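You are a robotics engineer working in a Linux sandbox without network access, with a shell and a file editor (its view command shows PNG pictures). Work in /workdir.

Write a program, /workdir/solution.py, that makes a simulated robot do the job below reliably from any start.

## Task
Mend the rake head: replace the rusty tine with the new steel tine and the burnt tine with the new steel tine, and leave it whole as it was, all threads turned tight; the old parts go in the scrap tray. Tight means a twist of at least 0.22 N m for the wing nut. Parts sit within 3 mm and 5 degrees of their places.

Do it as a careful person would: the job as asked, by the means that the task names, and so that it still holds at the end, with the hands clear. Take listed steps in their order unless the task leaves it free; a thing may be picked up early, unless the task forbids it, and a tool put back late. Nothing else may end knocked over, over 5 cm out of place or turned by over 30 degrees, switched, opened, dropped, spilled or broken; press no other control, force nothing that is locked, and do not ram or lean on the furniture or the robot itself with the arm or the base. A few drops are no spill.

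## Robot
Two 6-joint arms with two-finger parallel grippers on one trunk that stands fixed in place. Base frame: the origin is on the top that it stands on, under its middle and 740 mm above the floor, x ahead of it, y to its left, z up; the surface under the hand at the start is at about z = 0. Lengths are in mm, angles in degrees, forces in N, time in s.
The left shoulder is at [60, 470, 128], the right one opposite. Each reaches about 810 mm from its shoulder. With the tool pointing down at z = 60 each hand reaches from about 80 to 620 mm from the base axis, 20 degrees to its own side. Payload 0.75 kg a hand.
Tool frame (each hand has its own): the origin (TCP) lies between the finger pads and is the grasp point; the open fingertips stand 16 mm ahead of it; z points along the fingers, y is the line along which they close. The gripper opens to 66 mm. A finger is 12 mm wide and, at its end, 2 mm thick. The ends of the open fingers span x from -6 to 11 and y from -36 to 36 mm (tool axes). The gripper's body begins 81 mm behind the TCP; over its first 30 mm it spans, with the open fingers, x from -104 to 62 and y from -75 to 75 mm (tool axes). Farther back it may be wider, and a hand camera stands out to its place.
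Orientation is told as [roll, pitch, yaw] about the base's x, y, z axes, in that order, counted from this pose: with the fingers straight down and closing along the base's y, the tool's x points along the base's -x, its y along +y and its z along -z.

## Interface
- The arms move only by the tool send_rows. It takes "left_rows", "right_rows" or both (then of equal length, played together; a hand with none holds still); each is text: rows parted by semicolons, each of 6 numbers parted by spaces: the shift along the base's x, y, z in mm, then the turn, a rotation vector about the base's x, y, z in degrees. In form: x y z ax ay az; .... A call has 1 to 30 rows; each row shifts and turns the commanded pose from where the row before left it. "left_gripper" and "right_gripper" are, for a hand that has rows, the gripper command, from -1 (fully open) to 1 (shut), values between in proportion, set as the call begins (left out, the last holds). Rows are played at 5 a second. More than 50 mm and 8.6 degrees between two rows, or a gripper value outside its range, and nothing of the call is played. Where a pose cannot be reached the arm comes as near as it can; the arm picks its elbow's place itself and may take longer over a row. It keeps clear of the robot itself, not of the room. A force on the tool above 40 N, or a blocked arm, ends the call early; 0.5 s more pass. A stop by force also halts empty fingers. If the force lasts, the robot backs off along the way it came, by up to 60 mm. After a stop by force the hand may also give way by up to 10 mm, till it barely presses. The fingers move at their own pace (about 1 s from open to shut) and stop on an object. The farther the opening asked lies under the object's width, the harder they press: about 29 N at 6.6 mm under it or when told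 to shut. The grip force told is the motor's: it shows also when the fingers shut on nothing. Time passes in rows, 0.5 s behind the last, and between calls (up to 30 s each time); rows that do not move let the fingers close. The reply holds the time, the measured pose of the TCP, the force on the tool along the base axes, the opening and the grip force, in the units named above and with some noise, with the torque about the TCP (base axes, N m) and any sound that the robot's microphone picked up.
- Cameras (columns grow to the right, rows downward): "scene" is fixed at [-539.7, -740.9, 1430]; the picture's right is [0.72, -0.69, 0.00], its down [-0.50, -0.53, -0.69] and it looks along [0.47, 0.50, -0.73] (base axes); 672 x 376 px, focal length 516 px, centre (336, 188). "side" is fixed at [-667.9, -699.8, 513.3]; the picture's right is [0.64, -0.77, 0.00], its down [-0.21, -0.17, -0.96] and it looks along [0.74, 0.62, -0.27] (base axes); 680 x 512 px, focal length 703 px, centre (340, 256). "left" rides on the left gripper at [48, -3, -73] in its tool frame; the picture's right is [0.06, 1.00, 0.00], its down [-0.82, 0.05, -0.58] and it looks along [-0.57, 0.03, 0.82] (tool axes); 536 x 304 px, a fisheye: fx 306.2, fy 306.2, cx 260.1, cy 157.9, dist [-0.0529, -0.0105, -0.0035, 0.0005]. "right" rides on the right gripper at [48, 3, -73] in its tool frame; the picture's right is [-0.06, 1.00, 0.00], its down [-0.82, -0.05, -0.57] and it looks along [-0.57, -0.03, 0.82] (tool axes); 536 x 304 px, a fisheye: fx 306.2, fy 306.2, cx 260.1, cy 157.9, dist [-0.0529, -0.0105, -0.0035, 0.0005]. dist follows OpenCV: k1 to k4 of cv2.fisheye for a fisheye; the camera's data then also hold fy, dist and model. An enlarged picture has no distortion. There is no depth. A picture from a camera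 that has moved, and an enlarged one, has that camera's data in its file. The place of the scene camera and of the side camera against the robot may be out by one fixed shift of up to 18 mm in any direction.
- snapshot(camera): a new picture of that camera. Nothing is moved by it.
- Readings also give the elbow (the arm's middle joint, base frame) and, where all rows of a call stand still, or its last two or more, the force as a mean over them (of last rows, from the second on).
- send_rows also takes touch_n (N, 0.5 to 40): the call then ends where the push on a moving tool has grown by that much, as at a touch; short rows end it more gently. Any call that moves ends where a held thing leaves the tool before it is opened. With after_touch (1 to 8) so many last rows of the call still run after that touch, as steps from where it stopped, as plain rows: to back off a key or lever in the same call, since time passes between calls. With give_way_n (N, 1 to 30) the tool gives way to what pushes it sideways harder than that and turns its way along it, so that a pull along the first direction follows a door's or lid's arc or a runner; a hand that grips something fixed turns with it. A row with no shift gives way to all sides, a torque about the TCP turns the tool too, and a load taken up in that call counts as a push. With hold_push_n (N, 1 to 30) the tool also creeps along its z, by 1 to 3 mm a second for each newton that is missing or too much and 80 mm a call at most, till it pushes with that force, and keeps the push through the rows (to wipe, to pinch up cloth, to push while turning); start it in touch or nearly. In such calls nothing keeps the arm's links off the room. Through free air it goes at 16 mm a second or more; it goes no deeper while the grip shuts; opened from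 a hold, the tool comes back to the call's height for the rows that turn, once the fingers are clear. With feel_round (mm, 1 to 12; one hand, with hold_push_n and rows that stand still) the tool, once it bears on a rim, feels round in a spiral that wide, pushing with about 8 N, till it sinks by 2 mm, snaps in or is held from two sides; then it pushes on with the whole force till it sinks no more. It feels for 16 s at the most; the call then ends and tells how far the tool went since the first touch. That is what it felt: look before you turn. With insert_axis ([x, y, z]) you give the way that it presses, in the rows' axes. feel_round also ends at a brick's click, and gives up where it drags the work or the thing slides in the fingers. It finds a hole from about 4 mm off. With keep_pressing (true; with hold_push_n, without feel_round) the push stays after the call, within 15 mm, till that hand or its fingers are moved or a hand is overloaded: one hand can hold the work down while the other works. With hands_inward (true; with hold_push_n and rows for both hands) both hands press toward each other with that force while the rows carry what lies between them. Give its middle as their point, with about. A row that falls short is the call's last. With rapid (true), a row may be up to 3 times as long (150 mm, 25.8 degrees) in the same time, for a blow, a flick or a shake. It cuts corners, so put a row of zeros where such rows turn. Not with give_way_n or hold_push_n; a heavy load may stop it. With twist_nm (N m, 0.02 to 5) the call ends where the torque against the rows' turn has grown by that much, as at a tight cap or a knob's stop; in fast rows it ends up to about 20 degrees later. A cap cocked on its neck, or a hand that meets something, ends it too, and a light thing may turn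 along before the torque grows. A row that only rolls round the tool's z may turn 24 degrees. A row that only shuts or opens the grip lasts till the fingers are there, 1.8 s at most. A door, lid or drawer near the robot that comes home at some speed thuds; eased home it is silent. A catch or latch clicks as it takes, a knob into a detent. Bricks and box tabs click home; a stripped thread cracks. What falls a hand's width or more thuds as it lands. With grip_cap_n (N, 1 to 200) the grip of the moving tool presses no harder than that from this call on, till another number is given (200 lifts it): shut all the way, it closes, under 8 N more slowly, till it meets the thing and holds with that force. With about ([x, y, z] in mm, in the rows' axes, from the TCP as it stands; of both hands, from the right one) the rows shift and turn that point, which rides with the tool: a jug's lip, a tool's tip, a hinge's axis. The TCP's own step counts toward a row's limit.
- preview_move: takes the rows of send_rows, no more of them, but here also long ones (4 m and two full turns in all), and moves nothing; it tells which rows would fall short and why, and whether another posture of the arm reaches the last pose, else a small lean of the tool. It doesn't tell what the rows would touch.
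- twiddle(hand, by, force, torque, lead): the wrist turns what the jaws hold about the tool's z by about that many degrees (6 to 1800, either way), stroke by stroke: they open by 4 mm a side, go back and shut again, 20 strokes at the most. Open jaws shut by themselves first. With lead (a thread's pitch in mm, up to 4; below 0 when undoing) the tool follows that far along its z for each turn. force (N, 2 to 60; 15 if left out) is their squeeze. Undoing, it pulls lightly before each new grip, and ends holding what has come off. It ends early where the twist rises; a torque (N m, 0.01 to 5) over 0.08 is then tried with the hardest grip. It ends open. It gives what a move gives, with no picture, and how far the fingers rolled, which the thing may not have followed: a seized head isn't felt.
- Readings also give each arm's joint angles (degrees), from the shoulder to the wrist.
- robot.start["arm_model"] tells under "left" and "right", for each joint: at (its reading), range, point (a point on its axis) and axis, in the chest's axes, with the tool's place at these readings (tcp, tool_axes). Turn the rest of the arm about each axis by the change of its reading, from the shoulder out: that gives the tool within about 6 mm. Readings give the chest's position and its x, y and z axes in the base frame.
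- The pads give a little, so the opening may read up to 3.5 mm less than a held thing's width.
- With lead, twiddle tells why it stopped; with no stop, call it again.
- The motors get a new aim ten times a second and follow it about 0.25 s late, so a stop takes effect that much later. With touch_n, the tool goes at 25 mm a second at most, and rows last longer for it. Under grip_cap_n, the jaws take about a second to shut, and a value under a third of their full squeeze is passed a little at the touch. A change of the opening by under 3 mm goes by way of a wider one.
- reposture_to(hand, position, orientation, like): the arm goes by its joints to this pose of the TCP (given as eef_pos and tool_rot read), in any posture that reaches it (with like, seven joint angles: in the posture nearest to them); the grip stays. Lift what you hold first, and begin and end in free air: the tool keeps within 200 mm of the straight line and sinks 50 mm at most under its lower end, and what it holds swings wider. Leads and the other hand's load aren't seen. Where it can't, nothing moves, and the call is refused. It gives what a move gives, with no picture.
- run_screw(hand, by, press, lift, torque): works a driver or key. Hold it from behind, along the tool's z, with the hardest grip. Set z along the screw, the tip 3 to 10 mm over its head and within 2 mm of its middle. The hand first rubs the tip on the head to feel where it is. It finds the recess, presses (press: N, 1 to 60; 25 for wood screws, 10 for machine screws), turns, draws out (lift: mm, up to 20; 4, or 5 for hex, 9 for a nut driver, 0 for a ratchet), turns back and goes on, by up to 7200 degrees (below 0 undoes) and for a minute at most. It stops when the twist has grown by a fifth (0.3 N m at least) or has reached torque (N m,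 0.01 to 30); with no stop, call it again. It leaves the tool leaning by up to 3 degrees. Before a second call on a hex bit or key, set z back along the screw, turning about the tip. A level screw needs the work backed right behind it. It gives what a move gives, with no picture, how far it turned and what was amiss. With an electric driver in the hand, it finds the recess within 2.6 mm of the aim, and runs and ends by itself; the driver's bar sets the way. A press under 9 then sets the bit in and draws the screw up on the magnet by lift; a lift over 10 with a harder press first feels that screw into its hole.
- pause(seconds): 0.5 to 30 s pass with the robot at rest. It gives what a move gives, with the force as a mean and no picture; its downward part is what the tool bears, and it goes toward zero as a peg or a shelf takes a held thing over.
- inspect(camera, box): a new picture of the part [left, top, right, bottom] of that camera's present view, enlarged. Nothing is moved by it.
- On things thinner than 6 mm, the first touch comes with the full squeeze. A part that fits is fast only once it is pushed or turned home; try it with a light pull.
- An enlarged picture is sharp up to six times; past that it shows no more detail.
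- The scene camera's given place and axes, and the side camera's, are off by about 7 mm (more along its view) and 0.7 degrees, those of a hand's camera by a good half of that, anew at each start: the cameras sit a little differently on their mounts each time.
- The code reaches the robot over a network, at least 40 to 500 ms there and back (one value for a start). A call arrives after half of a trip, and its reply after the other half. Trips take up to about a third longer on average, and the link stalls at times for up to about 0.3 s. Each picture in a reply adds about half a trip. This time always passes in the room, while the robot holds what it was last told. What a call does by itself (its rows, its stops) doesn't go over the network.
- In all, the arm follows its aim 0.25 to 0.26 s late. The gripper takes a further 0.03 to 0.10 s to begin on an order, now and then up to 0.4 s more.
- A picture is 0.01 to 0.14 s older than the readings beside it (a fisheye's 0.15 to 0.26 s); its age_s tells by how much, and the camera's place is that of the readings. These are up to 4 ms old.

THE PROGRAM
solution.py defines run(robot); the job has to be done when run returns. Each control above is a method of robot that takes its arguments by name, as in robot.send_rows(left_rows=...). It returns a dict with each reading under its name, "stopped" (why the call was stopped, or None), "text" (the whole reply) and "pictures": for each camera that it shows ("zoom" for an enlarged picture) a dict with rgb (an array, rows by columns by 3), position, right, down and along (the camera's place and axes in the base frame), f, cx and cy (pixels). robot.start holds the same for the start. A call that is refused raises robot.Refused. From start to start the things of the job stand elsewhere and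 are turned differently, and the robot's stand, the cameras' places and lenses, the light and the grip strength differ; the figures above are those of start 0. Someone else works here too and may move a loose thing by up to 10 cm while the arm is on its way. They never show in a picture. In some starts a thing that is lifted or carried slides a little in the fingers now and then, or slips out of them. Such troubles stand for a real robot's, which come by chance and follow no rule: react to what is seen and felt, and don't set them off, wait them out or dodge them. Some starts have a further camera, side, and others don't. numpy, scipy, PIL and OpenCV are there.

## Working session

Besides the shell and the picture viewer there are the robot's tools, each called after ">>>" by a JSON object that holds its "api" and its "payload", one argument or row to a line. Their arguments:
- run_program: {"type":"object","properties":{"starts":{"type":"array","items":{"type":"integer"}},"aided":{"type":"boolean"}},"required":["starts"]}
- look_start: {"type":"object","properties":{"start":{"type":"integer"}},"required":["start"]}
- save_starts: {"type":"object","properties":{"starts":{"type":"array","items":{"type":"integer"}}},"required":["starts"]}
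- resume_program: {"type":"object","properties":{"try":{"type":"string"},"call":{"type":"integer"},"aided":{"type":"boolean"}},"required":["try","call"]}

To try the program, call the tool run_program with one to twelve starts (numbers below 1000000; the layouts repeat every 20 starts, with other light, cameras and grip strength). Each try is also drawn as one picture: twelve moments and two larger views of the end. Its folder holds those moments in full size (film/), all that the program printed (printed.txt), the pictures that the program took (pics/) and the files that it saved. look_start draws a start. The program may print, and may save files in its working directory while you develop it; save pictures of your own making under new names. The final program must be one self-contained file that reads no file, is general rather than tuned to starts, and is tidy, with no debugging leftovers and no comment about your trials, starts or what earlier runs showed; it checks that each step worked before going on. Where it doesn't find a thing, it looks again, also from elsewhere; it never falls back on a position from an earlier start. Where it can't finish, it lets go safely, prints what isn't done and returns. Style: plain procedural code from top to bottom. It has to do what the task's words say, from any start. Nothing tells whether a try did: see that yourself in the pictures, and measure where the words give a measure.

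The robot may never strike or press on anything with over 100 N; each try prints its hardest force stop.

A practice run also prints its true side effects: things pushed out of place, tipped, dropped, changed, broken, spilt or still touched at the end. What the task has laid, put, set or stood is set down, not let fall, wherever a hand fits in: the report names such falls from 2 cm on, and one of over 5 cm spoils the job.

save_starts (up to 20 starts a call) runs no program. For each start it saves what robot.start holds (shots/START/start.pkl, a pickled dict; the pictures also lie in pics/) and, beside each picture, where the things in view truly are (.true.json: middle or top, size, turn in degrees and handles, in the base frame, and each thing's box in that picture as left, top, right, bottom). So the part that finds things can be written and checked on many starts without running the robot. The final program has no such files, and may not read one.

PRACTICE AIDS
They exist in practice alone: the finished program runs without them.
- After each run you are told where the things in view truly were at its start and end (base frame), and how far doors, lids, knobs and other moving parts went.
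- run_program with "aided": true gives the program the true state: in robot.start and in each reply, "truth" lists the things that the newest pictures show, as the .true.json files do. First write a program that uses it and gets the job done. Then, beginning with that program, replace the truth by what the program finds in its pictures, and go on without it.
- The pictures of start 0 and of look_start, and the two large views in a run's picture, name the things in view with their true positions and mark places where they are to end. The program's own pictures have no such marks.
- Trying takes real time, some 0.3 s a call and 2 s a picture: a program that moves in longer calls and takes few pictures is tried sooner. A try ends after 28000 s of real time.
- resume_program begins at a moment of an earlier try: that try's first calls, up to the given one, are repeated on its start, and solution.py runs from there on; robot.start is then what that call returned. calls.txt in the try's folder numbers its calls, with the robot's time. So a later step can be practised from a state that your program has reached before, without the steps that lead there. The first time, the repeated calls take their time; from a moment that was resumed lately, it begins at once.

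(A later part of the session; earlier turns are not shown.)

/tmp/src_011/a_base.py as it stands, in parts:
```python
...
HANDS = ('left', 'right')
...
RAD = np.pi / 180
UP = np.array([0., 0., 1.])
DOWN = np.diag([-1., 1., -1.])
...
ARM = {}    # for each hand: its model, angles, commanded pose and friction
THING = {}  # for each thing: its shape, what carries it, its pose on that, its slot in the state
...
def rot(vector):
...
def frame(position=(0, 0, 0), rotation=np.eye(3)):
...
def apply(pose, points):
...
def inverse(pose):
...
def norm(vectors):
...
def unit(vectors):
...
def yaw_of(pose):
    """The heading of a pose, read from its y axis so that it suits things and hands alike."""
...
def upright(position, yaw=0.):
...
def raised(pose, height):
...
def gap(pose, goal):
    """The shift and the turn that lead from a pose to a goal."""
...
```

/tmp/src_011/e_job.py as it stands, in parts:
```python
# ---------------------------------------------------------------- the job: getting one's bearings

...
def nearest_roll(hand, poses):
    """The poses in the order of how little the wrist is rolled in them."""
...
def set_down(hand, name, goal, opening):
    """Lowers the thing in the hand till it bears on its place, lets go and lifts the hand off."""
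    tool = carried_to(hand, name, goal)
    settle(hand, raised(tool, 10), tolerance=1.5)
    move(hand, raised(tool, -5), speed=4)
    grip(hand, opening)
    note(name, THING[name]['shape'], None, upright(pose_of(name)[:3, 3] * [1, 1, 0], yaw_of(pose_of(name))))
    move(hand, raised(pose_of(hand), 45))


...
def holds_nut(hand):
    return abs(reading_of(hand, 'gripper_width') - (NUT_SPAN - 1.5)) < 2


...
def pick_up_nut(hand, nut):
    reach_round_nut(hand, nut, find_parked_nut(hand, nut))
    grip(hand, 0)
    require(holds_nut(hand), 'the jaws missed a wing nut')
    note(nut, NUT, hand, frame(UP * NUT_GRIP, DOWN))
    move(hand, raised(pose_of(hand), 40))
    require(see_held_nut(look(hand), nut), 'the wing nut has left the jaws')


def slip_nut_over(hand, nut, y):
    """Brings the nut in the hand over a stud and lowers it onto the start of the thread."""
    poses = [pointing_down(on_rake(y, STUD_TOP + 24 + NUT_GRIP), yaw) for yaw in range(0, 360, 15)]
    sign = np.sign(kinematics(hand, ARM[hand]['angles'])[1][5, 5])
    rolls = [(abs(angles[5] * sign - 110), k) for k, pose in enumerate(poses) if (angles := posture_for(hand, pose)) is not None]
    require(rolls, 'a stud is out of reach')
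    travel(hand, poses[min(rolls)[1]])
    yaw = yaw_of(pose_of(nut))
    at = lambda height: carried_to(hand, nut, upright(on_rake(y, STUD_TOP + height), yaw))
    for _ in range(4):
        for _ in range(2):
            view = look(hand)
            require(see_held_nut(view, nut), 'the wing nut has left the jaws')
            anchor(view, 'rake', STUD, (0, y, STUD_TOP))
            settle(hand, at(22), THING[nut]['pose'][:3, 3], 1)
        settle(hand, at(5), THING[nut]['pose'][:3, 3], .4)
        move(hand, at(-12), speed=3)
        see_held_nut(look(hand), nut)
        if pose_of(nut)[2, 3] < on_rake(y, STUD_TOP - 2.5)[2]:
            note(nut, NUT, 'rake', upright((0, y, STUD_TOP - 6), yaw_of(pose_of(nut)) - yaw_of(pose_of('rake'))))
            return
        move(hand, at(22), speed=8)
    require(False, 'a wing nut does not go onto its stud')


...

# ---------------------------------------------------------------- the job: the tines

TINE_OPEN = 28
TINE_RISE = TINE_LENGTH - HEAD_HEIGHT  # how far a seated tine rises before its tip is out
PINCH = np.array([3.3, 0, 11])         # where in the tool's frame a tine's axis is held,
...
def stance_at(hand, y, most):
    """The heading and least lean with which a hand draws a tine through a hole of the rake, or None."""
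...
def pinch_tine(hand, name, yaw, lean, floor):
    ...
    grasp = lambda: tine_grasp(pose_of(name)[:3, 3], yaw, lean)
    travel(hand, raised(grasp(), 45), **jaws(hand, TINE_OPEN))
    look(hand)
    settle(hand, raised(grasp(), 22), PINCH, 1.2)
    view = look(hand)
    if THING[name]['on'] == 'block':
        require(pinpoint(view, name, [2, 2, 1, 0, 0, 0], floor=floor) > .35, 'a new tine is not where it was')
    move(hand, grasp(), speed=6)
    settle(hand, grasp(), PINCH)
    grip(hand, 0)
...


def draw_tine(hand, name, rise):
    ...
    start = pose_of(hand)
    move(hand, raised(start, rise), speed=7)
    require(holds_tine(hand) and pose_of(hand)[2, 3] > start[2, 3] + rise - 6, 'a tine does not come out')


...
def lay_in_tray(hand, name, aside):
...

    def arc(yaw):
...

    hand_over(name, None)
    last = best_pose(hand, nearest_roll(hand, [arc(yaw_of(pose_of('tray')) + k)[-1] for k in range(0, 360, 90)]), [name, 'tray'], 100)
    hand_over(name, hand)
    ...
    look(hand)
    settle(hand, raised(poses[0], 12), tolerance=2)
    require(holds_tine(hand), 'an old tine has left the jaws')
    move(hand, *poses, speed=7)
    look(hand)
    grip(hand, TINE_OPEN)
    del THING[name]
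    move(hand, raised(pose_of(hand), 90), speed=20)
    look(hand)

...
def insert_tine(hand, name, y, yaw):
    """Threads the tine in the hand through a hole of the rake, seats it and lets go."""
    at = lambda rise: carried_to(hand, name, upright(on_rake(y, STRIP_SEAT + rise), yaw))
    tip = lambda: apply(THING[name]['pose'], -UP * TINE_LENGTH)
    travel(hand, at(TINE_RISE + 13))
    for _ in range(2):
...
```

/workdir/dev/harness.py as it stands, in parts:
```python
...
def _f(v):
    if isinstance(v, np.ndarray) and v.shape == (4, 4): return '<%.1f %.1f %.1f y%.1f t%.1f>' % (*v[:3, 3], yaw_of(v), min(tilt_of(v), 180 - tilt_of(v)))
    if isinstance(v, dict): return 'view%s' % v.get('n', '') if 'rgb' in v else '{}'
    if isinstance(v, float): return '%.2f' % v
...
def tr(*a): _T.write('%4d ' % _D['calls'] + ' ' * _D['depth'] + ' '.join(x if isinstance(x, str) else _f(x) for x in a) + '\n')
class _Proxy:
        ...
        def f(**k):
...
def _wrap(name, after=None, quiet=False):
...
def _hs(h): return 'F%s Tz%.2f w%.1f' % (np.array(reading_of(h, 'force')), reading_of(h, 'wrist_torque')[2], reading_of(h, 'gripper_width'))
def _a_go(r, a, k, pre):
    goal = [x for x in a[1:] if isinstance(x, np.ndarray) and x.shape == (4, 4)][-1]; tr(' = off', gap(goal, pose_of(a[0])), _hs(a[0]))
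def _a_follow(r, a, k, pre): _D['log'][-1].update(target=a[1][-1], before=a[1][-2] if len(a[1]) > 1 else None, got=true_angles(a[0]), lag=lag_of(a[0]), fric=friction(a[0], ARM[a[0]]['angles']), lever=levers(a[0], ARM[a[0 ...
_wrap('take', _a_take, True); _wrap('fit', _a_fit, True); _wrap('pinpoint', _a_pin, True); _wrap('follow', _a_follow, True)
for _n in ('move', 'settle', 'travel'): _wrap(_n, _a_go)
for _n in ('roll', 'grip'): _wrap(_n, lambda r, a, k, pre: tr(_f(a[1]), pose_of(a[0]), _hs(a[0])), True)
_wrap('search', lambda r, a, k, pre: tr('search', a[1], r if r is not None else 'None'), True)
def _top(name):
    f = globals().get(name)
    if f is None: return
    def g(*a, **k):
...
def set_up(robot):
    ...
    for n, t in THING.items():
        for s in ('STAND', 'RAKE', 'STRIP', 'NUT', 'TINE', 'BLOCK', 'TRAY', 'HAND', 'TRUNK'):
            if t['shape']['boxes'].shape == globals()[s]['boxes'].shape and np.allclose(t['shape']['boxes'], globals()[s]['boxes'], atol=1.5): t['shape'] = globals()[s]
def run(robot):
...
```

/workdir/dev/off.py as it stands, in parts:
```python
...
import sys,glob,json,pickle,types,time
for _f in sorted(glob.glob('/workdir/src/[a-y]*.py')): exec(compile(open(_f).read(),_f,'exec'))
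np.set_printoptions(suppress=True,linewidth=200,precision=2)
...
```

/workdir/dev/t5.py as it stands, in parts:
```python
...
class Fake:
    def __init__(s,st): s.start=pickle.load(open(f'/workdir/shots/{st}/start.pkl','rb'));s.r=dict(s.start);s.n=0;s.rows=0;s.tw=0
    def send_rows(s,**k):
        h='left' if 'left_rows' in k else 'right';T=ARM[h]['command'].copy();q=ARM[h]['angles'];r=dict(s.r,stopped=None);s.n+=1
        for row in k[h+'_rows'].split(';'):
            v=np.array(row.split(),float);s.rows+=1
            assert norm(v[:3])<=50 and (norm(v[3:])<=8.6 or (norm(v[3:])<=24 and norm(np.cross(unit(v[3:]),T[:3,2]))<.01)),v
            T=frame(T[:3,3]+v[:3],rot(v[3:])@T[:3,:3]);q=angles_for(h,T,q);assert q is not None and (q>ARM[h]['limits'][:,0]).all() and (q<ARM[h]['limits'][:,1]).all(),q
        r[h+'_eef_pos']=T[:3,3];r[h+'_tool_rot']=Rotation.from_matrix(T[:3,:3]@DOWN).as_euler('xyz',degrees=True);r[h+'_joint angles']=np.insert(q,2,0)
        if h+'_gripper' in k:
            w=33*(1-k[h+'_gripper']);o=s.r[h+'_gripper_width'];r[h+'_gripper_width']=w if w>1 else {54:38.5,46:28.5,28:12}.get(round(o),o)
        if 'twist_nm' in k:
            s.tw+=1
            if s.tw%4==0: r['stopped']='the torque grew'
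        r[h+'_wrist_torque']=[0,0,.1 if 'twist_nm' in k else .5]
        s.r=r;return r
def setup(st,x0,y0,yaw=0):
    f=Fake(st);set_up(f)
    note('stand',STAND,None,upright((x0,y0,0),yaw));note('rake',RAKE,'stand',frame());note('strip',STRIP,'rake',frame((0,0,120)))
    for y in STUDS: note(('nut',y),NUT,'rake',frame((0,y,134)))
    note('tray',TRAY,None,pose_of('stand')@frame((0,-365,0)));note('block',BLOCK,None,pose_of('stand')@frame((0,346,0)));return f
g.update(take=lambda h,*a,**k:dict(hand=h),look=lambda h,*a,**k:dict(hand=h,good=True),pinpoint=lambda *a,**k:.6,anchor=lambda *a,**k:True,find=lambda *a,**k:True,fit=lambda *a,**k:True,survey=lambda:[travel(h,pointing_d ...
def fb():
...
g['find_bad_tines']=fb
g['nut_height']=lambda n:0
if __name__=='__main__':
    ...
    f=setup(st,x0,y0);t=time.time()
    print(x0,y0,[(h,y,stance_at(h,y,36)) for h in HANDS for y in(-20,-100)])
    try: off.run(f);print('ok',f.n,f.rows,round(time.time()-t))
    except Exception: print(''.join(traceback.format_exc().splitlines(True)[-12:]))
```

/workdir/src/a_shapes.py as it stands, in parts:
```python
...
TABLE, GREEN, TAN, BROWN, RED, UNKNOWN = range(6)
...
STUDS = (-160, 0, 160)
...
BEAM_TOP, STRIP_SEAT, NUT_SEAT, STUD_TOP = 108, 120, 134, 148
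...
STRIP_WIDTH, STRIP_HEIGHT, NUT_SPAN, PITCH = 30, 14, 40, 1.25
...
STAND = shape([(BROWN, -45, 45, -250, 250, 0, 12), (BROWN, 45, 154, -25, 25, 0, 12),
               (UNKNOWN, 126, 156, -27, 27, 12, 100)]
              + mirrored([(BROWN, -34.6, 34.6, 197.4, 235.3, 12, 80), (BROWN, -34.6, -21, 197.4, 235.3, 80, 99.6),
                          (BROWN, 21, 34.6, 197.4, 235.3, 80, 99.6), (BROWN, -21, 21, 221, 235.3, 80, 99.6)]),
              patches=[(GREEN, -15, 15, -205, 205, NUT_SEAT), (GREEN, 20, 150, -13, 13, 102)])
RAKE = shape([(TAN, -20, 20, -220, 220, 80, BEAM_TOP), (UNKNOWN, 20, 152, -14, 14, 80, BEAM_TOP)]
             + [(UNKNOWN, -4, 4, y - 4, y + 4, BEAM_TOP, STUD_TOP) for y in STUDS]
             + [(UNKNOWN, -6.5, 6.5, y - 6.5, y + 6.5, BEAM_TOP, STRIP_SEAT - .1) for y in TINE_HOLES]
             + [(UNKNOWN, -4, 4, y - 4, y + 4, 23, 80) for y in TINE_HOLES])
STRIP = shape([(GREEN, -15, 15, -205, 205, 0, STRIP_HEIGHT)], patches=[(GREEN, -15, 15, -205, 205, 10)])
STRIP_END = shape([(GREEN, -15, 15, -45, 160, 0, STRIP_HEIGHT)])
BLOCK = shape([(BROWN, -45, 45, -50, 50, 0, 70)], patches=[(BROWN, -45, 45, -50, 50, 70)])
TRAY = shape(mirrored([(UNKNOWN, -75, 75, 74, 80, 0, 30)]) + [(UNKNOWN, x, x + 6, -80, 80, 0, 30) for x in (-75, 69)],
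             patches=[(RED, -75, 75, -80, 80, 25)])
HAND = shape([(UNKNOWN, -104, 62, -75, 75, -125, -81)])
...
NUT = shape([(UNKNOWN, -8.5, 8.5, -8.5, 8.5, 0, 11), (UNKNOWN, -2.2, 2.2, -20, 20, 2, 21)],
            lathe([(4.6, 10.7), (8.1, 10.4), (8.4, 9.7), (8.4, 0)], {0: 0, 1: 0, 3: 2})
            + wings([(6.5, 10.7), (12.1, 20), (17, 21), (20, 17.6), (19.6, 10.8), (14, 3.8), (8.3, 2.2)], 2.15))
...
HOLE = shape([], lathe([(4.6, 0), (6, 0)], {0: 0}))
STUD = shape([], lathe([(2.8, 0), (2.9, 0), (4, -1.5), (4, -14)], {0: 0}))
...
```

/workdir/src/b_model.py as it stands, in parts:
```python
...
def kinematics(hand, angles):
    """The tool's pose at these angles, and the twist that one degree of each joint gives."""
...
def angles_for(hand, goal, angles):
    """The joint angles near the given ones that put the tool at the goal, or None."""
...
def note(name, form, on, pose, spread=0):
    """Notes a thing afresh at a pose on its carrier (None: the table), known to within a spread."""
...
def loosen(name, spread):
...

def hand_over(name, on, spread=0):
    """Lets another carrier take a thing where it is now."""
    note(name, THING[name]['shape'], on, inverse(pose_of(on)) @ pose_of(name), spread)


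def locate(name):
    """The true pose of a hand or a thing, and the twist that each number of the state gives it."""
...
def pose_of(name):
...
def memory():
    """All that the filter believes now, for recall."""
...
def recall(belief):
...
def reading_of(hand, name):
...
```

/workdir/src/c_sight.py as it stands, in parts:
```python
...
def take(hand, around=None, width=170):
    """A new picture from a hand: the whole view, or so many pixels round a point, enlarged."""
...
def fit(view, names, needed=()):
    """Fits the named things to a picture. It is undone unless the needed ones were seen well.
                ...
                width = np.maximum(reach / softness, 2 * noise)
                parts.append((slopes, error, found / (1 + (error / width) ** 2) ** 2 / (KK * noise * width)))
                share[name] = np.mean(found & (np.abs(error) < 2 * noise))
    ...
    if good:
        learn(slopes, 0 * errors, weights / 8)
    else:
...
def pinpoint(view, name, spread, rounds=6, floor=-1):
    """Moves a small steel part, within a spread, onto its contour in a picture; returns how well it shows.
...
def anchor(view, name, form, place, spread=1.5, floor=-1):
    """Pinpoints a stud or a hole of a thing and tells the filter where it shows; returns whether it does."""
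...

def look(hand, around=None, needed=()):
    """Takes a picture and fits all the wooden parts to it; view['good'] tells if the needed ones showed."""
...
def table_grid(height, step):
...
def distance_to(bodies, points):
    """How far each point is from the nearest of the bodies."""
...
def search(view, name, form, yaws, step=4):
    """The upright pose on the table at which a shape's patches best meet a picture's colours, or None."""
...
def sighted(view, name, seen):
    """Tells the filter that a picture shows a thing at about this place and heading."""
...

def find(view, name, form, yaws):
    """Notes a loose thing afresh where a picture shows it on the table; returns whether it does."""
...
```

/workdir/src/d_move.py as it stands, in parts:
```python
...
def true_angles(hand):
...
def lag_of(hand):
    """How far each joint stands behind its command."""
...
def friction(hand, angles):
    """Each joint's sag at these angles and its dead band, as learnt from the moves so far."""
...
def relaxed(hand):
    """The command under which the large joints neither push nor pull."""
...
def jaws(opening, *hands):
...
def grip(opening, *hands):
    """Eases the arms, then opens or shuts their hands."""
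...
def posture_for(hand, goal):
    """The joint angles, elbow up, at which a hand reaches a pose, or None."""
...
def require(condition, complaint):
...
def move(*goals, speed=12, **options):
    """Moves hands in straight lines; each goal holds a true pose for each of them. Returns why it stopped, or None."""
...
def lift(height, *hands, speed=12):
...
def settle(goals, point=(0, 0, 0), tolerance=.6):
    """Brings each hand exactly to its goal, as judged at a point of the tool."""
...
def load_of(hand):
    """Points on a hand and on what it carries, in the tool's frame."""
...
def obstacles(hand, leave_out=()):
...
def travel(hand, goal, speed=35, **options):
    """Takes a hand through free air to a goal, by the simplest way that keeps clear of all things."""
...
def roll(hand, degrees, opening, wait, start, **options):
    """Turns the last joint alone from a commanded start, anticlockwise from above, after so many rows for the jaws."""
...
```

```bash
cd /workdir && cat > dev/ed.py <<'E'
def sub(p,old,new):
    s=open(p).read();assert s.count(old)==1,(p,old,s.count(old));open(p,'w').write(s.replace(old,new))
def between(p,a,b,new):
    s=open(p).read();assert s.count(a)==1,(a,s.count(a));i=s.index(a);j=s.index(b,i) if b else len(s);open(p,'w').write(s[:i]+new+s[j:])
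S,M,C,D,E,F,G,H,Y=['/workdir/src/'+n+'.py' for n in 'a_shapes b_model c_sight d_move e_bearings f_nuts g_strip h_tines y_run'.split()]
E
rm src/e_job.py
cat > src/e_bearings.py <<'E'
# ---------------------------------------------------------------- getting one's bearings

def side_of(hand):
    return np.sign(ARM[hand]['points'][0][1])


def other(hand):
    return HANDS[1 - HANDS.index(hand)]


def nearest_hand(point):
    return min(HANDS, key=lambda hand: norm((point - ARM[hand]['points'][0])[:2]))


def pointing_down(position, yaw=0.):
    return upright(position, yaw) @ frame(rotation=DOWN)


def on_rake(y, z):
    return apply(pose_of('rake'), (0, y, z))


def stand_aside(hand):
    """Takes a hand up to its own side, out of the other's way."""
    goal = pointing_down((260, 340 * side_of(hand), 290))
    if norm(gap(pose_of(hand), goal)[:3]) > 30:
        travel(hand, goal)


def lookouts(hand):
    """Views of the table from one high place after another."""
    for x, y, yaw in ((235, 230, 0), (235, 120, 0), (260, 400, 0), (280, 300, -90), (280, 250, 90), (330, 250, 180)):
        if y < 200:
            stand_aside(other(hand))
        travel(hand, pointing_down((x, y * side_of(hand), 315), yaw * side_of(hand)))
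        yield take(hand)


def find_rake(view):
    """Finds the whole rake on its stand in a hand's picture, and with it the errors of that hand."""
    before, seen = memory(), search(view, 'stand', STAND, np.arange(-180, 180, 3))
    if seen is not None and 'stand' not in THING:
        note('stand', STAND, None, seen, [50, 50, 0, 0, 0, 20])
        note('rake', RAKE, 'stand', frame(), [.7, .7, .1, 0, 0, .1])
        note('strip', STRIP, 'rake', frame(UP * STRIP_SEAT), [.4, .4, .1, 0, 0, .1])
        for y in STUDS:
            note(('nut', y), NUT, 'rake', frame((0, y, NUT_SEAT)))
    if seen is not None and best_fit(view, ['stand', 'rake', 'strip'], [seen @ frame((0, y, 0)) for y in (0, -16, 16, -32, 32)]):
        return True
    recall(before)
    return False


def find_block(view):
    before, seen = memory(), search(view, 'block', BLOCK, np.arange(-45, 45, 6))
    if seen is not None:
        note('block', BLOCK, None, seen, [50, 50, 0, 0, 0, 90])
        if best_fit(view, ['block'], [seen @ upright((0, 0, 0), yaw) for yaw in (0, 90, -15, 15, 75, 105)]):
            return True
    recall(before)
    return False


def find_tray(view):
    seen = search(view, 'tray', TRAY, np.arange(-45, 45, 5))
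    if seen is not None:
        note('tray', TRAY, None, seen)
    return seen is not None


def find_others(view):
    """Looks for the tray and the block of new tines, as far as they are still missing; returns whether both are known."""
    return all(['tray' in THING or find_tray(view), 'block' in THING or find_block(view)])


def survey():
    """Finds the rake with each hand's camera, and the tray and the block with either."""
    for hand in HANDS:
        view = next((view for view in lookouts(hand) if fit(view, [hand + ' fingers']) and find_rake(view)), None)
        require(view, 'the %s hand does not see the rake' % hand)
        known = find_others(view)
    for hand in HANDS:
        known = known or any(fit(view, ['stand', 'rake', 'strip']) and find_others(view) for view in lookouts(hand))
    require(known, 'the scrap tray or the new tines are not to be seen')


# ---------------------------------------------------------------- holding things

def opening_of(hand):
    return reading_of(hand, 'gripper_width')


def in_hand(hand, name):
    return inverse(pose_of(hand)) @ pose_of(name)


def carried_to(hand, name, goal):
    """The tool's pose that puts the thing in the hand at a goal."""
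    return goal @ inverse(in_hand(hand, name))


def best_pose(hand, poses, leave_out=(), clear=40):
    """Of some poses for the tool, the one with room round it for which the wrist rolls least, or None."""
    load, bodies, ranked = load_of(hand), obstacles(hand, [*leave_out, other(hand) + ' body', other(hand) + ' fingers']), []
    for pose in poses:
        angles = posture_for(hand, pose)
        if angles is not None and posture_for(hand, raised(pose, clear)) is not None:
            ranked.append((min(20, distance_to(bodies, apply(pose, load)).min()) - abs(angles[5]) / 90, len(ranked), pose))
    return max(ranked)[2] if ranked else None


E
cat > src/f_nuts.py <<'E'
# ---------------------------------------------------------------- the wing nuts

NUT_OPEN = 54   # the opening that clears the wings
NUT_GRIP = 18   # the TCP's height over the nut's foot
THREAD = 2430   # how far a nut turns before it is off the thread


def nut_grasps(nut, height=0):
    pose = pose_of(nut)
    return [pointing_down(pose[:3, 3] + UP * (NUT_GRIP + height), yaw_of(pose) + flip) for flip in (0, 180)]


def nearest_nut_grasp(hand, nut, height=0):
    return min(nut_grasps(nut, height), key=lambda pose: norm(gap(pose_of(hand), pose)[3:]))


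def spot_nut(view, nut, spread):
    """Pinpoints an upright nut near its noted pose, trying all headings if need be."""
    thing, trials = dict(THING[nut]), []
    for yaw in range(0, 180, 30):
        note(nut, NUT, thing['on'], thing['pose'] @ upright((0, 0, 0), yaw))
        trials.append((pinpoint(view, nut, [*spread, 0, 0, 10]), THING[nut]['pose']))
        if trials[-1][0] > .45:
            break
    score, pose = max(trials, key=lambda trial: trial[0])
    note(nut, NUT, thing['on'], pose if score > .42 else thing['pose'])
    return score > .42


def holds_nut(hand):
    return abs(opening_of(hand) - (NUT_SPAN - 2)) < 2.5


def see_held_nut(view, nut):
    return holds_nut(view['hand']) and pinpoint(view, nut, [1.5, .5, 2.5, 2, 6, 6], 7) > .42


def reach_round_nut(hand, nut, grasp):
    """Brings the open jaws from above to either side of a nut's wing tips."""
    travel(hand, raised(grasp, 45), **jaws(NUT_OPEN, hand))
    require(spot_nut(look(hand), nut, [2.5, 2.5, 1.5]), 'a wing nut is not where it was')
    settle({hand: nearest_nut_grasp(hand, nut, 28)}, tolerance=1.5)
    move({hand: nearest_nut_grasp(hand, nut)}, speed=7, free=True)
    centre_on_nut(hand, nut)


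def centre_on_nut(hand, nut):
    require(spot_nut(look(hand), nut, [1.2, 1.2, 1.2]), 'the wing nut does not show between the jaws')
    settle({hand: nearest_nut_grasp(hand, nut)}, tolerance=.7)


def wrist_roll(hand, angles=None):
    """The last joint's angle, counted anticlockwise from above."""
    angles = ARM[hand]['angles'] if angles is None else angles
    return angles[5] * np.sign(kinematics(hand, angles)[1][5, 5])


def rolled_most_nearly(hand, poses, degrees):
    rolls = [(abs(wrist_roll(hand, angles) - degrees), k) for k, pose in enumerate(poses)
             if (angles := posture_for(hand, pose)) is not None]
    require(rolls, 'a stud is out of reach')
    return poses[min(rolls)[1]]


def stroke(hand, nut, way, press=0, **options):
    """Grips a nut and turns it as far as the wrist's quarter turn that way; returns how far, and why it stopped."""
    before = wrist_roll(hand)
    stopped = roll(hand, way * 90 - before, 0, 2, raised(relaxed(hand), -press), **options)
    turned = (wrist_roll(hand) - before) * (opening_of(hand) > 30)
    THING[nut]['pose'] = THING[nut]['pose'] @ upright(UP * PITCH * turned / 360, turned)
    return turned, stopped


def swing_back(hand, way):
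    roll(hand, -way * 180, NUT_OPEN, 1, relaxed(hand))


def unscrew(hand, nut):
    """Turns a nut off its stud and lifts it clear."""
    reach_round_nut(hand, nut, rolled_most_nearly(hand, nut_grasps(nut), -60))
    turned = 0
    for count in range(1, 30):
        turned += stroke(hand, nut, 1)[0]
        held = holds_nut(hand)
        if held and turned > THREAD and lift_nut(hand, nut):
            return
        swing_back(hand, 1)
        if count in (1, 4, 8) or not held or turned > THREAD - 400:
            loosen('rake', [.3, .3, .05, 0, 0, .05])
            centre_on_nut(hand, nut)
    require(False, 'a wing nut does not come off')


def lift_nut(hand, nut):
    """Pulls lightly at a nut and lifts it if it is off the thread; else leaves the hand where it was."""
    start = pose_of(hand)
    lift(8, hand, speed=3)
    if pose_of(hand)[2, 3] - start[2, 3] < 4:
        move({hand: start}, speed=5)
        return False
    move({hand: raised(start, 32)}, speed=8)
    note(nut, NUT, hand, frame(UP * NUT_GRIP, DOWN))
    require(see_held_nut(look(hand), nut), 'the wing nut has left the jaws')
    return True


def park_nut(hand, nut):
    """Stands the nut in the hand on the nearest roomy spot of the table."""
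    bodies = [*obstacles(hand, [other(hand) + ' body', other(hand) + ' fingers']), (inverse(strip_place()), STRIP['boxes'])]
    places = table_grid(0, 15).reshape(-1, 3)
    span = norm((places - ARM[hand]['points'][0])[:, :2])
    places = places[(span > 190) & (span < 470) & (places[:, 0] > 40) & (places[:, 0] < pose_of('stand')[0, 3] - 60)
                    & (np.abs(places[:, 1]) < 400)]
    merit = distance_to(bodies, places).clip(0, 70) - .02 * norm(places - pose_of(nut)[:3, 3])
    place = places[merit.argmax()]
    tool = best_pose(hand, [pointing_down(place + UP * NUT_GRIP, yaw) for yaw in range(0, 360, 30)])
    require(tool is not None, 'there is no room to put a wing nut down')
    travel(hand, raised(tool, 40))
    require(see_held_nut(look(hand), nut), 'the wing nut has left the jaws')
    tool = carried_to(hand, nut, upright(place, yaw_of(pose_of(nut))))
    settle({hand: raised(tool, 12)}, tolerance=2)
    move({hand: raised(tool, -6)}, speed=4)
    grip(NUT_OPEN, hand)
    note(nut, NUT, None, upright(pose_of(nut)[:3, 3] * [1, 1, 0], yaw_of(pose_of(nut))))
    lift(40, hand)
    require(spot_nut(look(hand), nut, [2, 2, 2]), 'the wing nut does not stand where it was put')


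def take_nut_off(y):
    hand, nut = nearest_hand(on_rake(y, 0)), ('nut', y)
    stand_aside(other(hand))
    unscrew(hand, nut)
    park_nut(hand, nut)


def pick_up_nut(hand, nut):
    grasp = best_pose(hand, nut_grasps(nut), [nut])
    require(grasp is not None, 'a wing nut is out of reach')
    reach_round_nut(hand, nut, grasp)
    grip(0, hand)
    require(holds_nut(hand), 'the jaws missed a wing nut')
    note(nut, NUT, hand, frame(UP * NUT_GRIP, DOWN))
    lift(40, hand)
    require(see_held_nut(look(hand), nut), 'the wing nut has left the jaws')


def slip_nut_over(hand, nut, y):
    """Brings the nut in the hand over a stud, lowers it onto the start of the thread and lets go."""
    above = on_rake(y, STUD_TOP + 24 + NUT_GRIP)
    travel(hand, rolled_most_nearly(hand, [pointing_down(above, yaw) for yaw in range(0, 360, 15)], 90))
    yaw = yaw_of(pose_of(nut))
    at = lambda height: {hand: carried_to(hand, nut, upright(on_rake(y, STUD_TOP + height), yaw))}
    for _ in range(4):
        for _ in range(2):
            view = look(hand)
            require(see_held_nut(view, nut), 'the wing nut has left the jaws')
            anchor(view, 'rake', STUD, (0, y, STUD_TOP))
            settle(at(22), in_hand(hand, nut)[:3, 3], 1.2)
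        settle(at(5), in_hand(hand, nut)[:3, 3], .4)
        move(at(-12), speed=3)
        for degrees in (-30, 30, 0):
            see_held_nut(look(hand), nut)
            if pose_of(nut)[2, 3] < on_rake(y, STUD_TOP - 3)[2]:
                grip(NUT_OPEN, hand)
                note(nut, NUT, 'rake', upright((0, y, STUD_TOP - 6), yaw_of(pose_of(nut)) - yaw_of(pose_of('rake'))))
                return
            roll(hand, degrees, 0, 0, ARM[hand]['command'])
        move(at(22), speed=8)
    require(False, 'a wing nut does not go onto its stud')


def twist_of(hand):
    return reading_of(hand, 'wrist_torque')[2]


def nut_height(nut):
    return THING[nut]['pose'][2, 3] - NUT_SEAT


def screw_down(hand, nut):
    """Turns a nut down its stud and tight."""
    idle = []
    centre_on_nut(hand, nut)
    for count in range(1, 30):
        if stroke(hand, nut, -1, 7 if nut_height(nut) > 6 else 3, twist_nm=.13)[1]:
            break
        idle.append(twist_of(hand))
        held = holds_nut(hand)
        swing_back(hand, -1)
        if count % 3 == 1 or not held:
            loosen('rake', [.3, .3, .05, 0, 0, .05])
            centre_on_nut(hand, nut)
    else:
        require(False, 'a wing nut does not go down its stud')
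    friction_twist = np.median(idle) if idle else .1
    twists = []
    while len(twists) < 2 or np.mean(twists[-2:]) < .31:
        require(len(twists) < 25 and holds_nut(hand), 'a wing nut does not come tight')
        roll(hand, -3, 0, 0, ARM[hand]['command'])
        twists.append(twist_of(hand) - friction_twist)
    grip(NUT_OPEN, hand)
    lift(35, hand)
    require(spot_nut(look(hand), nut, [1, 1, 1.5]) and abs(nut_height(nut)) < 2, 'a wing nut is not down on the strip')


def put_nut_on(y):
    hand, nut = nearest_hand(on_rake(y, 0)), ('nut', y)
    stand_aside(other(hand))
    pick_up_nut(hand, nut)
    slip_nut_over(hand, nut, y)
    screw_down(hand, nut)


E
cat > src/g_strip.py <<'E'
# ---------------------------------------------------------------- the keeper strip, which both hands carry by its ends

STRIP_OPEN = 46
STRIP_GRIP = 20  # the TCP's height over the strip's underside
END_HOLE = STUDS[-1]


def strip_place():
    """Where the strip is to lie meanwhile: alongside the rake and midway between the arms."""
    stand = pose_of('stand')
    return upright(apply(stand, (-125, inverse(stand)[1, 3], 0)), yaw_of(stand))


def strip_grasps(pose, half=END_HOLE):
    """Each tool's pose at its end hole of a strip at this pose, with the camera looking inward."""
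    return {hand: pointing_down(apply(pose, (0, half * side_of(hand), STRIP_GRIP)), yaw_of(pose) - 90 * side_of(hand))
            for hand in HANDS}


def strip_at(pose):
    """Each tool's pose with which the carried strip is at this pose."""
    grasps = strip_grasps(pose, norm(gap(pose_of('left end'), pose_of('right end'))[:3]) / 2)
    return {hand: grasps[hand] @ frame(UP * STRIP_GRIP - in_hand(hand, hand + ' end')[:3, 3]) for hand in HANDS}


def carried_strip():
    """The level pose of the carried strip."""
    left, right = (pose_of(hand + ' end')[:3, 3] for hand in HANDS)
    return upright((left + right) / 2, np.arctan2(*(left - right)[:2] * [-1, 1]) / RAD)


def see_strip(hand):
    """Fits the strip by its edges and, along its length, by its end hole or the stud in that."""
    view, y = look(hand, needed=['strip']), END_HOLE * side_of(hand)
    if view['good'] and THING['strip']['on'] == 'rake':
        anchor(view, 'rake', STUD, (0, y, STUD_TOP), floor=NUT_SEAT)
    elif view['good']:
        anchor(view, 'strip', HOLE, (0, y, STRIP_HEIGHT), 2.5)
    return view['good']


def holds_strip(hand):
    return abs(opening_of(hand) - (STRIP_WIDTH - 1)) < 2.5


def see_held_strip(hand):
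    """Finds anew how a hand holds its end of the strip; returns the picture."""
    loosen(hand + ' end', [.3, 1, 1, 1.5, .7, .5])
    view = look(hand, needed=[hand + ' end'])
    require(holds_strip(hand) and view['good'], 'the keeper strip has left the jaws')
    anchor(view, hand + ' end', HOLE, (0, 0, STRIP_HEIGHT), 2)
    return view


def pick_up_strip():
    for hand in HANDS:
        travel(hand, raised(strip_grasps(pose_of('strip'))[hand], 45), **jaws(STRIP_OPEN, hand))
        require(see_strip(hand), 'the keeper strip is not where it was')
    settle(strip_grasps(raised(pose_of('strip'), 26)), tolerance=1.5)
    move(strip_grasps(pose_of('strip')), speed=7, free=True)
    require(all([see_strip(hand) for hand in HANDS]), 'the keeper strip is not between the jaws')
    settle(strip_grasps(pose_of('strip')))
    grip(0, *HANDS)
    require(all(map(holds_strip, HANDS)), 'the jaws missed the keeper strip')
    for hand in HANDS:
        end = pose_of('strip') @ upright((0, END_HOLE * side_of(hand), 0), 90 + 90 * side_of(hand))
        note(hand + ' end', STRIP_END, hand, inverse(pose_of(hand)) @ end, [1, 1, 1, 0, 0, 0])
    del THING['strip']
    lift(42, *HANDS, speed=4)
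    for hand in HANDS:
        see_held_strip(hand)


def carry_strip(*poses):
    """Carries the strip through some level poses, turning it by small steps."""
    stops = [carried_strip()]
    for pose in poses:
        start, step = stops[-1], gap(stops[-1], pose)
        count = int(abs(step[5]) / 5) + 1
        stops += [upright(start[:3, 3] + step[:3] * f, yaw_of(start) + step[5] * f) for f in np.arange(1, count + 1) / count]
    require(not move(*map(strip_at, stops[1:]), speed=16), 'the keeper strip met something on its way')


def let_go_of_strip():
    grip(STRIP_OPEN, *HANDS)
    for hand in HANDS:
        del THING[hand + ' end']
    lift(45, *HANDS)


def take_strip_off():
    loosen('strip', [.5, .5, 0, 0, 0, .15])
    pick_up_strip()
    carry_strip(raised(pose_of('rake') @ frame((-125, 0, 0)), STUD_TOP + 14), raised(strip_place(), 25))
    for hand in HANDS:
        see_held_strip(hand)
    move(strip_at(raised(strip_place(), -6)), speed=5)
    note('strip', STRIP, None, strip_place(), [3, 3, 0, 0, 0, 1])
    let_go_of_strip()
    require(all([see_strip(hand) for hand in HANDS]), 'the keeper strip does not lie where it was put')


def put_strip_on():
    loosen('strip', [2, 2, 0, 0, 0, 1])
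    pick_up_strip()
    over = lambda x, y, z: pose_of('rake') @ frame((x, y, z))
    carry_strip(over(-125, 0, STUD_TOP + 14))
    for x, y in ((0, 0), (0, 0), (1, 0), (-1, 0), (0, 1), (0, -1)):
        carry_strip(over(-45, 0, STUD_TOP + 14))
        loosen('rake', [.4, .4, .05, 0, 0, .08])
        for hand in HANDS:
            anchor(see_held_strip(hand), 'rake', STUD, (0, END_HOLE * side_of(hand), STUD_TOP))
        carry_strip(over(x, y, STUD_TOP + 12))
        for hand in HANDS:
            see_held_strip(hand)
        settle(strip_at(over(x, y, STUD_TOP + 6)), UP * STRIP_GRIP, .4)
        move(strip_at(over(x, y, STUD_TOP - 14)), speed=3)
        if all(pose_of(hand + ' end')[2, 3] < STUD_TOP - 7 for hand in HANDS):
            break
        move(strip_at(over(x, y, STUD_TOP + 14)), speed=5)
    else:
        require(False, 'the keeper strip does not go over the studs')
    move(strip_at(over(0, 0, STRIP_SEAT - 6)), speed=4)
    note('strip', STRIP, 'rake', frame(UP * STRIP_SEAT), [.5, .5, 2, .5, .5, .15])
    let_go_of_strip()
    require(all([see_strip(hand) for hand in HANDS]) and abs(pose_of('strip')[2, 3] - STRIP_SEAT) < 2.5,
            'the keeper strip is not down on the tines')
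    note('strip', STRIP, 'rake', frame(UP * STRIP_SEAT), [.5, .5, .1, 0, 0, .15])


E
python3 - <<'E'
import sys;sys.path.insert(0,'/workdir/dev')
from ed import *
import re
s=open('/tmp/src_011/e_job.py').read();s=s[s.index("# ---------------------------------------------------------------- the job: the tines"):].replace("the job: ","")
s=s.replace("jaws(hand, TINE_OPEN)","jaws(TINE_OPEN, hand)").replace("grip(hand, TINE_OPEN)","grip(TINE_OPEN, hand)").replace("grip(hand, 0)","grip(0, hand)")
s=s.replace("settle(hand, raised(grasp(), 22), PINCH, 1.2)","settle({hand: raised(grasp(), 22)}, PINCH, 1.2)").replace("move(hand, grasp(), speed=6)","move({hand: grasp()}, speed=6, free=True)").replace("settle(hand, grasp(), PINCH)","settle({hand: grasp()}, PINCH)")
s=s.replace("move(hand, raised(start, rise), speed=7)","lift(rise, hand, speed=7)").replace("settle(hand, raised(poses[0], 12), tolerance=2)","settle({hand: raised(poses[0], 12)}, tolerance=2)").replace("move(hand, *poses, speed=7)","move(*[{hand: pose} for pose in poses], speed=7)")
s=s.replace("move(hand, raised(pose_of(hand), 90), speed=20)","lift(90, hand, speed=20)").replace("move(hand, raised(pose_of(hand), 45))","lift(45, hand)")
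s=s.replace("at = lambda rise: carried_to(hand, name, upright(on_rake(y, STRIP_SEAT + rise), yaw))","at = lambda rise: {hand: carried_to(hand, name, upright(on_rake(y, STRIP_SEAT + rise), yaw))}").replace("travel(hand, at(TINE_RISE + 13))","travel(hand, at(TINE_RISE + 13)[hand])")
s=s.replace("settle(hand, at(","settle(at(").replace("move(hand, at(","move(at(")
s=s.replace("nearest_roll(hand, [arc(yaw_of(pose_of('tray')) + k)[-1] for k in range(0, 360, 90)])","[arc(yaw_of(pose_of('tray')) + k)[-1] for k in range(0, 360, 90)]").replace("reading_of(hand, 'gripper_width')","opening_of(hand)")
open(H,'w').write(s)
sub(C,"KK * noise * width",".4 * noise * width");sub(C,"weights / 8","weights / 12")
between(C,"def find(view",None,'''def best_fit(view, names, guesses):
    """Fits things from each of several guesses at the first one's pose; keeps the best, if any is good."""
    before = memory()
    score, belief = .6, before
    for guess in guesses:
        sighted(view, names[0], guess)
        if fit(view, names, names[:1]) and view['share'][names[0]] > score:
            score, belief = view['share'][names[0]], memory()
        recall(before)
        if score > .88:
            break
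    recall(belief)
    view['pose'] = pose_of(view['hand'] + ' camera')
    return belief is not before


''')
between(C,"def look(","# ------",'''def look(hand, needed=()):
    """Takes a picture and fits the wooden parts and the open fingers; view['good'] tells if the needed ones showed."""
    view, names = take(hand), [name for name, thing in THING.items() if len(thing['shape']['edges'])]
    view['good'] = fit(view, names + [hand + ' fingers'] * (reading_of(hand, 'grasp_force') < 3), needed)
    return view


''')
sub(S,"patches=[(BROWN, -45, 45, -50, 50, 70)]","patches=[(BROWN, -50, 50, -52, 52, 35)]")
sub(S,"patches=[(RED, -75, 75, -80, 80, 25)]","patches=[(RED, -78, 78, -78, 78, 16)]")
between(M,"def hand_over","def locate",'''def hand_over(name, on, spread=0):
    """Lets another carrier take a thing where it is now."""
    note(name, THING[name]['shape'], on, inverse(pose_of(on)) @ pose_of(name), spread)


''')
h='/workdir/dev/harness.py'
between(h,"def _a_go(","_wrap('search'",'''def _a_go(r, a, k, pre):
    goals = {a[0]: a[1]} if isinstance(a[0], str) else [x for x in a if isinstance(x, dict)][-1]
    for h, goal in goals.items(): tr(' = off', gap(goal, pose_of(h)), _hs(h))
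def _a_follow(r, a, k, pre):
    _D['log'][-1]['follow'] = {h: dict(err=p[-1] - true_angles(h), lag=lag_of(h), fric=friction(h, ARM[h]['angles']), free=k.get('free'), n=len(p)) for h, p in a[0].items()}
_wrap('take', _a_take, True); _wrap('fit', _a_fit, True); _wrap('pinpoint', _a_pin, True); _wrap('follow', _a_follow, True)
for _n in ('move', 'settle', 'travel'): _wrap(_n, _a_go)
_wrap('roll', lambda r, a, k, pre: tr('roll', _f(a[1]), pose_of(a[0]), _hs(a[0])), True)
_wrap('grip', lambda r, a, k, pre: [tr('grip', _f(a[0]), pose_of(h), _hs(h)) for h in a[1:]], True)
''')
sub(h,"if 'rgb' in v else '{}'","if 'rgb' in v else ' '.join(k[0] + _f(x) for k, x in v.items())")
sub(h,"('STAND', 'RAKE', 'STRIP', 'NUT'","('STAND', 'RAKE', 'STRIP', 'STRIP_END', 'NUT'")
sub(h,"if t['shape']['boxes'].shape == globals()","if 'tips' not in t['shape'] and t['shape']['boxes'].shape == globals()")
t='/workdir/dev/t5.py'
between(t,"    def send_rows","def setup",'''    def send_rows(s,**k):
      r=dict(s.r,stopped=None);s.n+=1
      for h in HANDS:
        if h+'_rows' not in k: continue
        T=ARM[h]['command'].copy();q=ARM[h]['angles'];c=q
        for row in k[h+'_rows'].split(';'):
            v=np.array(row.split(),float);s.rows+=1
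            assert norm(v[:3])<=50 and (norm(v[3:])<=8.6 or (norm(v[3:])<=24 and norm(np.cross(unit(v[3:]),T[:3,2]))<.01)),v
            T=frame(T[:3,3]+v[:3],rot(v[3:])@T[:3,:3]);c=angles_for(h,T,c);assert c is not None and (c>ARM[h]['limits'][:,0]).all() and (c<ARM[h]['limits'][:,1]).all(),c
            aim=c-[0,-.3,.5,0,-1.7,.3];band=np.array([.25,.8,.5,.1,.3,.2]);q=np.clip(q,aim-band,aim+band)
        T=kinematics(h,q)[0]
        r[h+'_eef_pos']=T[:3,3];r[h+'_tool_rot']=Rotation.from_matrix(T[:3,:3]@DOWN).as_euler('xyz',degrees=True);r[h+'_joint angles']=np.insert(q,2,0)
        if h+'_gripper' in k:
            w=33*(1-k[h+'_gripper']);o=s.r[h+'_gripper_width'];r[h+'_gripper_width']=w if w>1 else {54:38.5,46:28.5,28:12}.get(round(o),o)
        if 'twist_nm' in k:
            s.tw+=1
            if s.tw%4==0: r['stopped']='the torque grew'
        r[h+'_wrist_torque']=[0,0,.1 if 'twist_nm' in k else .5]
      s.r=r;return r
''')
sub(t,"print('ok',f.n,f.rows,round(time.time()-t))","print('ok',f.n,f.rows,round(time.time()-t),PL)")
sub(t,"g['nut_height']","PL=[];_pn=park_nut\ndef pn(h,n): _pn(h,n);PL.append(pose_of(n)[:2,3].round().tolist())\ng['park_nut']=pn\ng['nut_height']")
sub(t,"    print(x0,y0,[(h,y,stance_at(h,y,36)) for h in HANDS for y in(-20,-100)])","    print(x0,y0);PL.clear()")
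E
cd dev && (python3 t5.py 0 3 > /tmp/a.txt & python3 t5.py 4 7 > /tmp/b.txt; wait); cat /tmp/a.txt /tmp/b.txt
```

```text
310 100
ok 296 2367 15 [[90.0, -115.0], [195.0, 275.0], [105.0, 260.0]]
310 0
ok 311 2400 11 [[165.0, -280.0], [90.0, 110.0], [195.0, 275.0]]
260 100
  File "/workdir/src/f_nuts.py", line 139, in pick_up_nut
    reach_round_nut(hand, nut, grasp)
    ~~~~~~~~~~~~~~~^^^^^^^^^^^^^^^^^^
  File "/workdir/src/f_nuts.py", line 40, in reach_round_nut
    travel(hand, raised(grasp, 45), **jaws(NUT_OPEN, hand))
    ~~~~~~^^^^^^^^^^^^^^^^^^^^^^^^^^^^^^^^^^^^^^^^^^^^^^^^^
  File "/workdir/src/d_move.py", line 223, in travel
    require(path and room >= min(margin, 5), 'the %s hand has no free way' % hand)
    ~~~~~~~^^^^^^^^^^^^^^^^^^^^^^^^^^^^^^^^^^^^^^^^^^^^^^^^^^^^^^^^^^^^^^^^^^^^^^^
  File "/workdir/src/d_move.py", line 151, in require
    raise RuntimeError(complaint)
RuntimeError: the right hand has no free way

310 150
ok 294 2382 19 [[90.0, -115.0], [195.0, 275.0], [105.0, 275.0]]
260 0
  File "/workdir/dev/t5.py", line 37, in pn
    def pn(h,n): _pn(h,n);PL.append(pose_of(n)[:2,3].round().tolist())
                 ~~~^^^^^
  File "/workdir/src/f_nuts.py", line 118, in park_nut
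    travel(hand, raised(tool, 40))
    ~~~~~~^^^^^^^^^^^^^^^^^^^^^^^^
  File "/workdir/src/d_move.py", line 223, in travel
    require(path and room >= min(margin, 5), 'the %s hand has no free way' % hand)
    ~~~~~~~^^^^^^^^^^^^^^^^^^^^^^^^^^^^^^^^^^^^^^^^^^^^^^^^^^^^^^^^^^^^^^^^^^^^^^^
  File "/workdir/src/d_move.py", line 151, in require
    raise RuntimeError(complaint)
RuntimeError: the left hand has no free way

260 150
  File "/workdir/dev/t5.py", line 37, in pn
    def pn(h,n): _pn(h,n);PL.append(pose_of(n)[:2,3].round().tolist())
                 ~~~^^^^^
  File "/workdir/src/f_nuts.py", line 118, in park_nut
    travel(hand, raised(tool, 40))
    ~~~~~~^^^^^^^^^^^^^^^^^^^^^^^^
  File "/workdir/src/d_move.py", line 223, in travel
    require(path and room >= min(margin, 5), 'the %s hand has no free way' % hand)
    ~~~~~~~^^^^^^^^^^^^^^^^^^^^^^^^^^^^^^^^^^^^^^^^^^^^^^^^^^^^^^^^^^^^^^^^^^^^^^^
  File "/workdir/src/d_move.py", line 151, in require
    raise RuntimeError(complaint)
RuntimeError: the right hand has no free way
```

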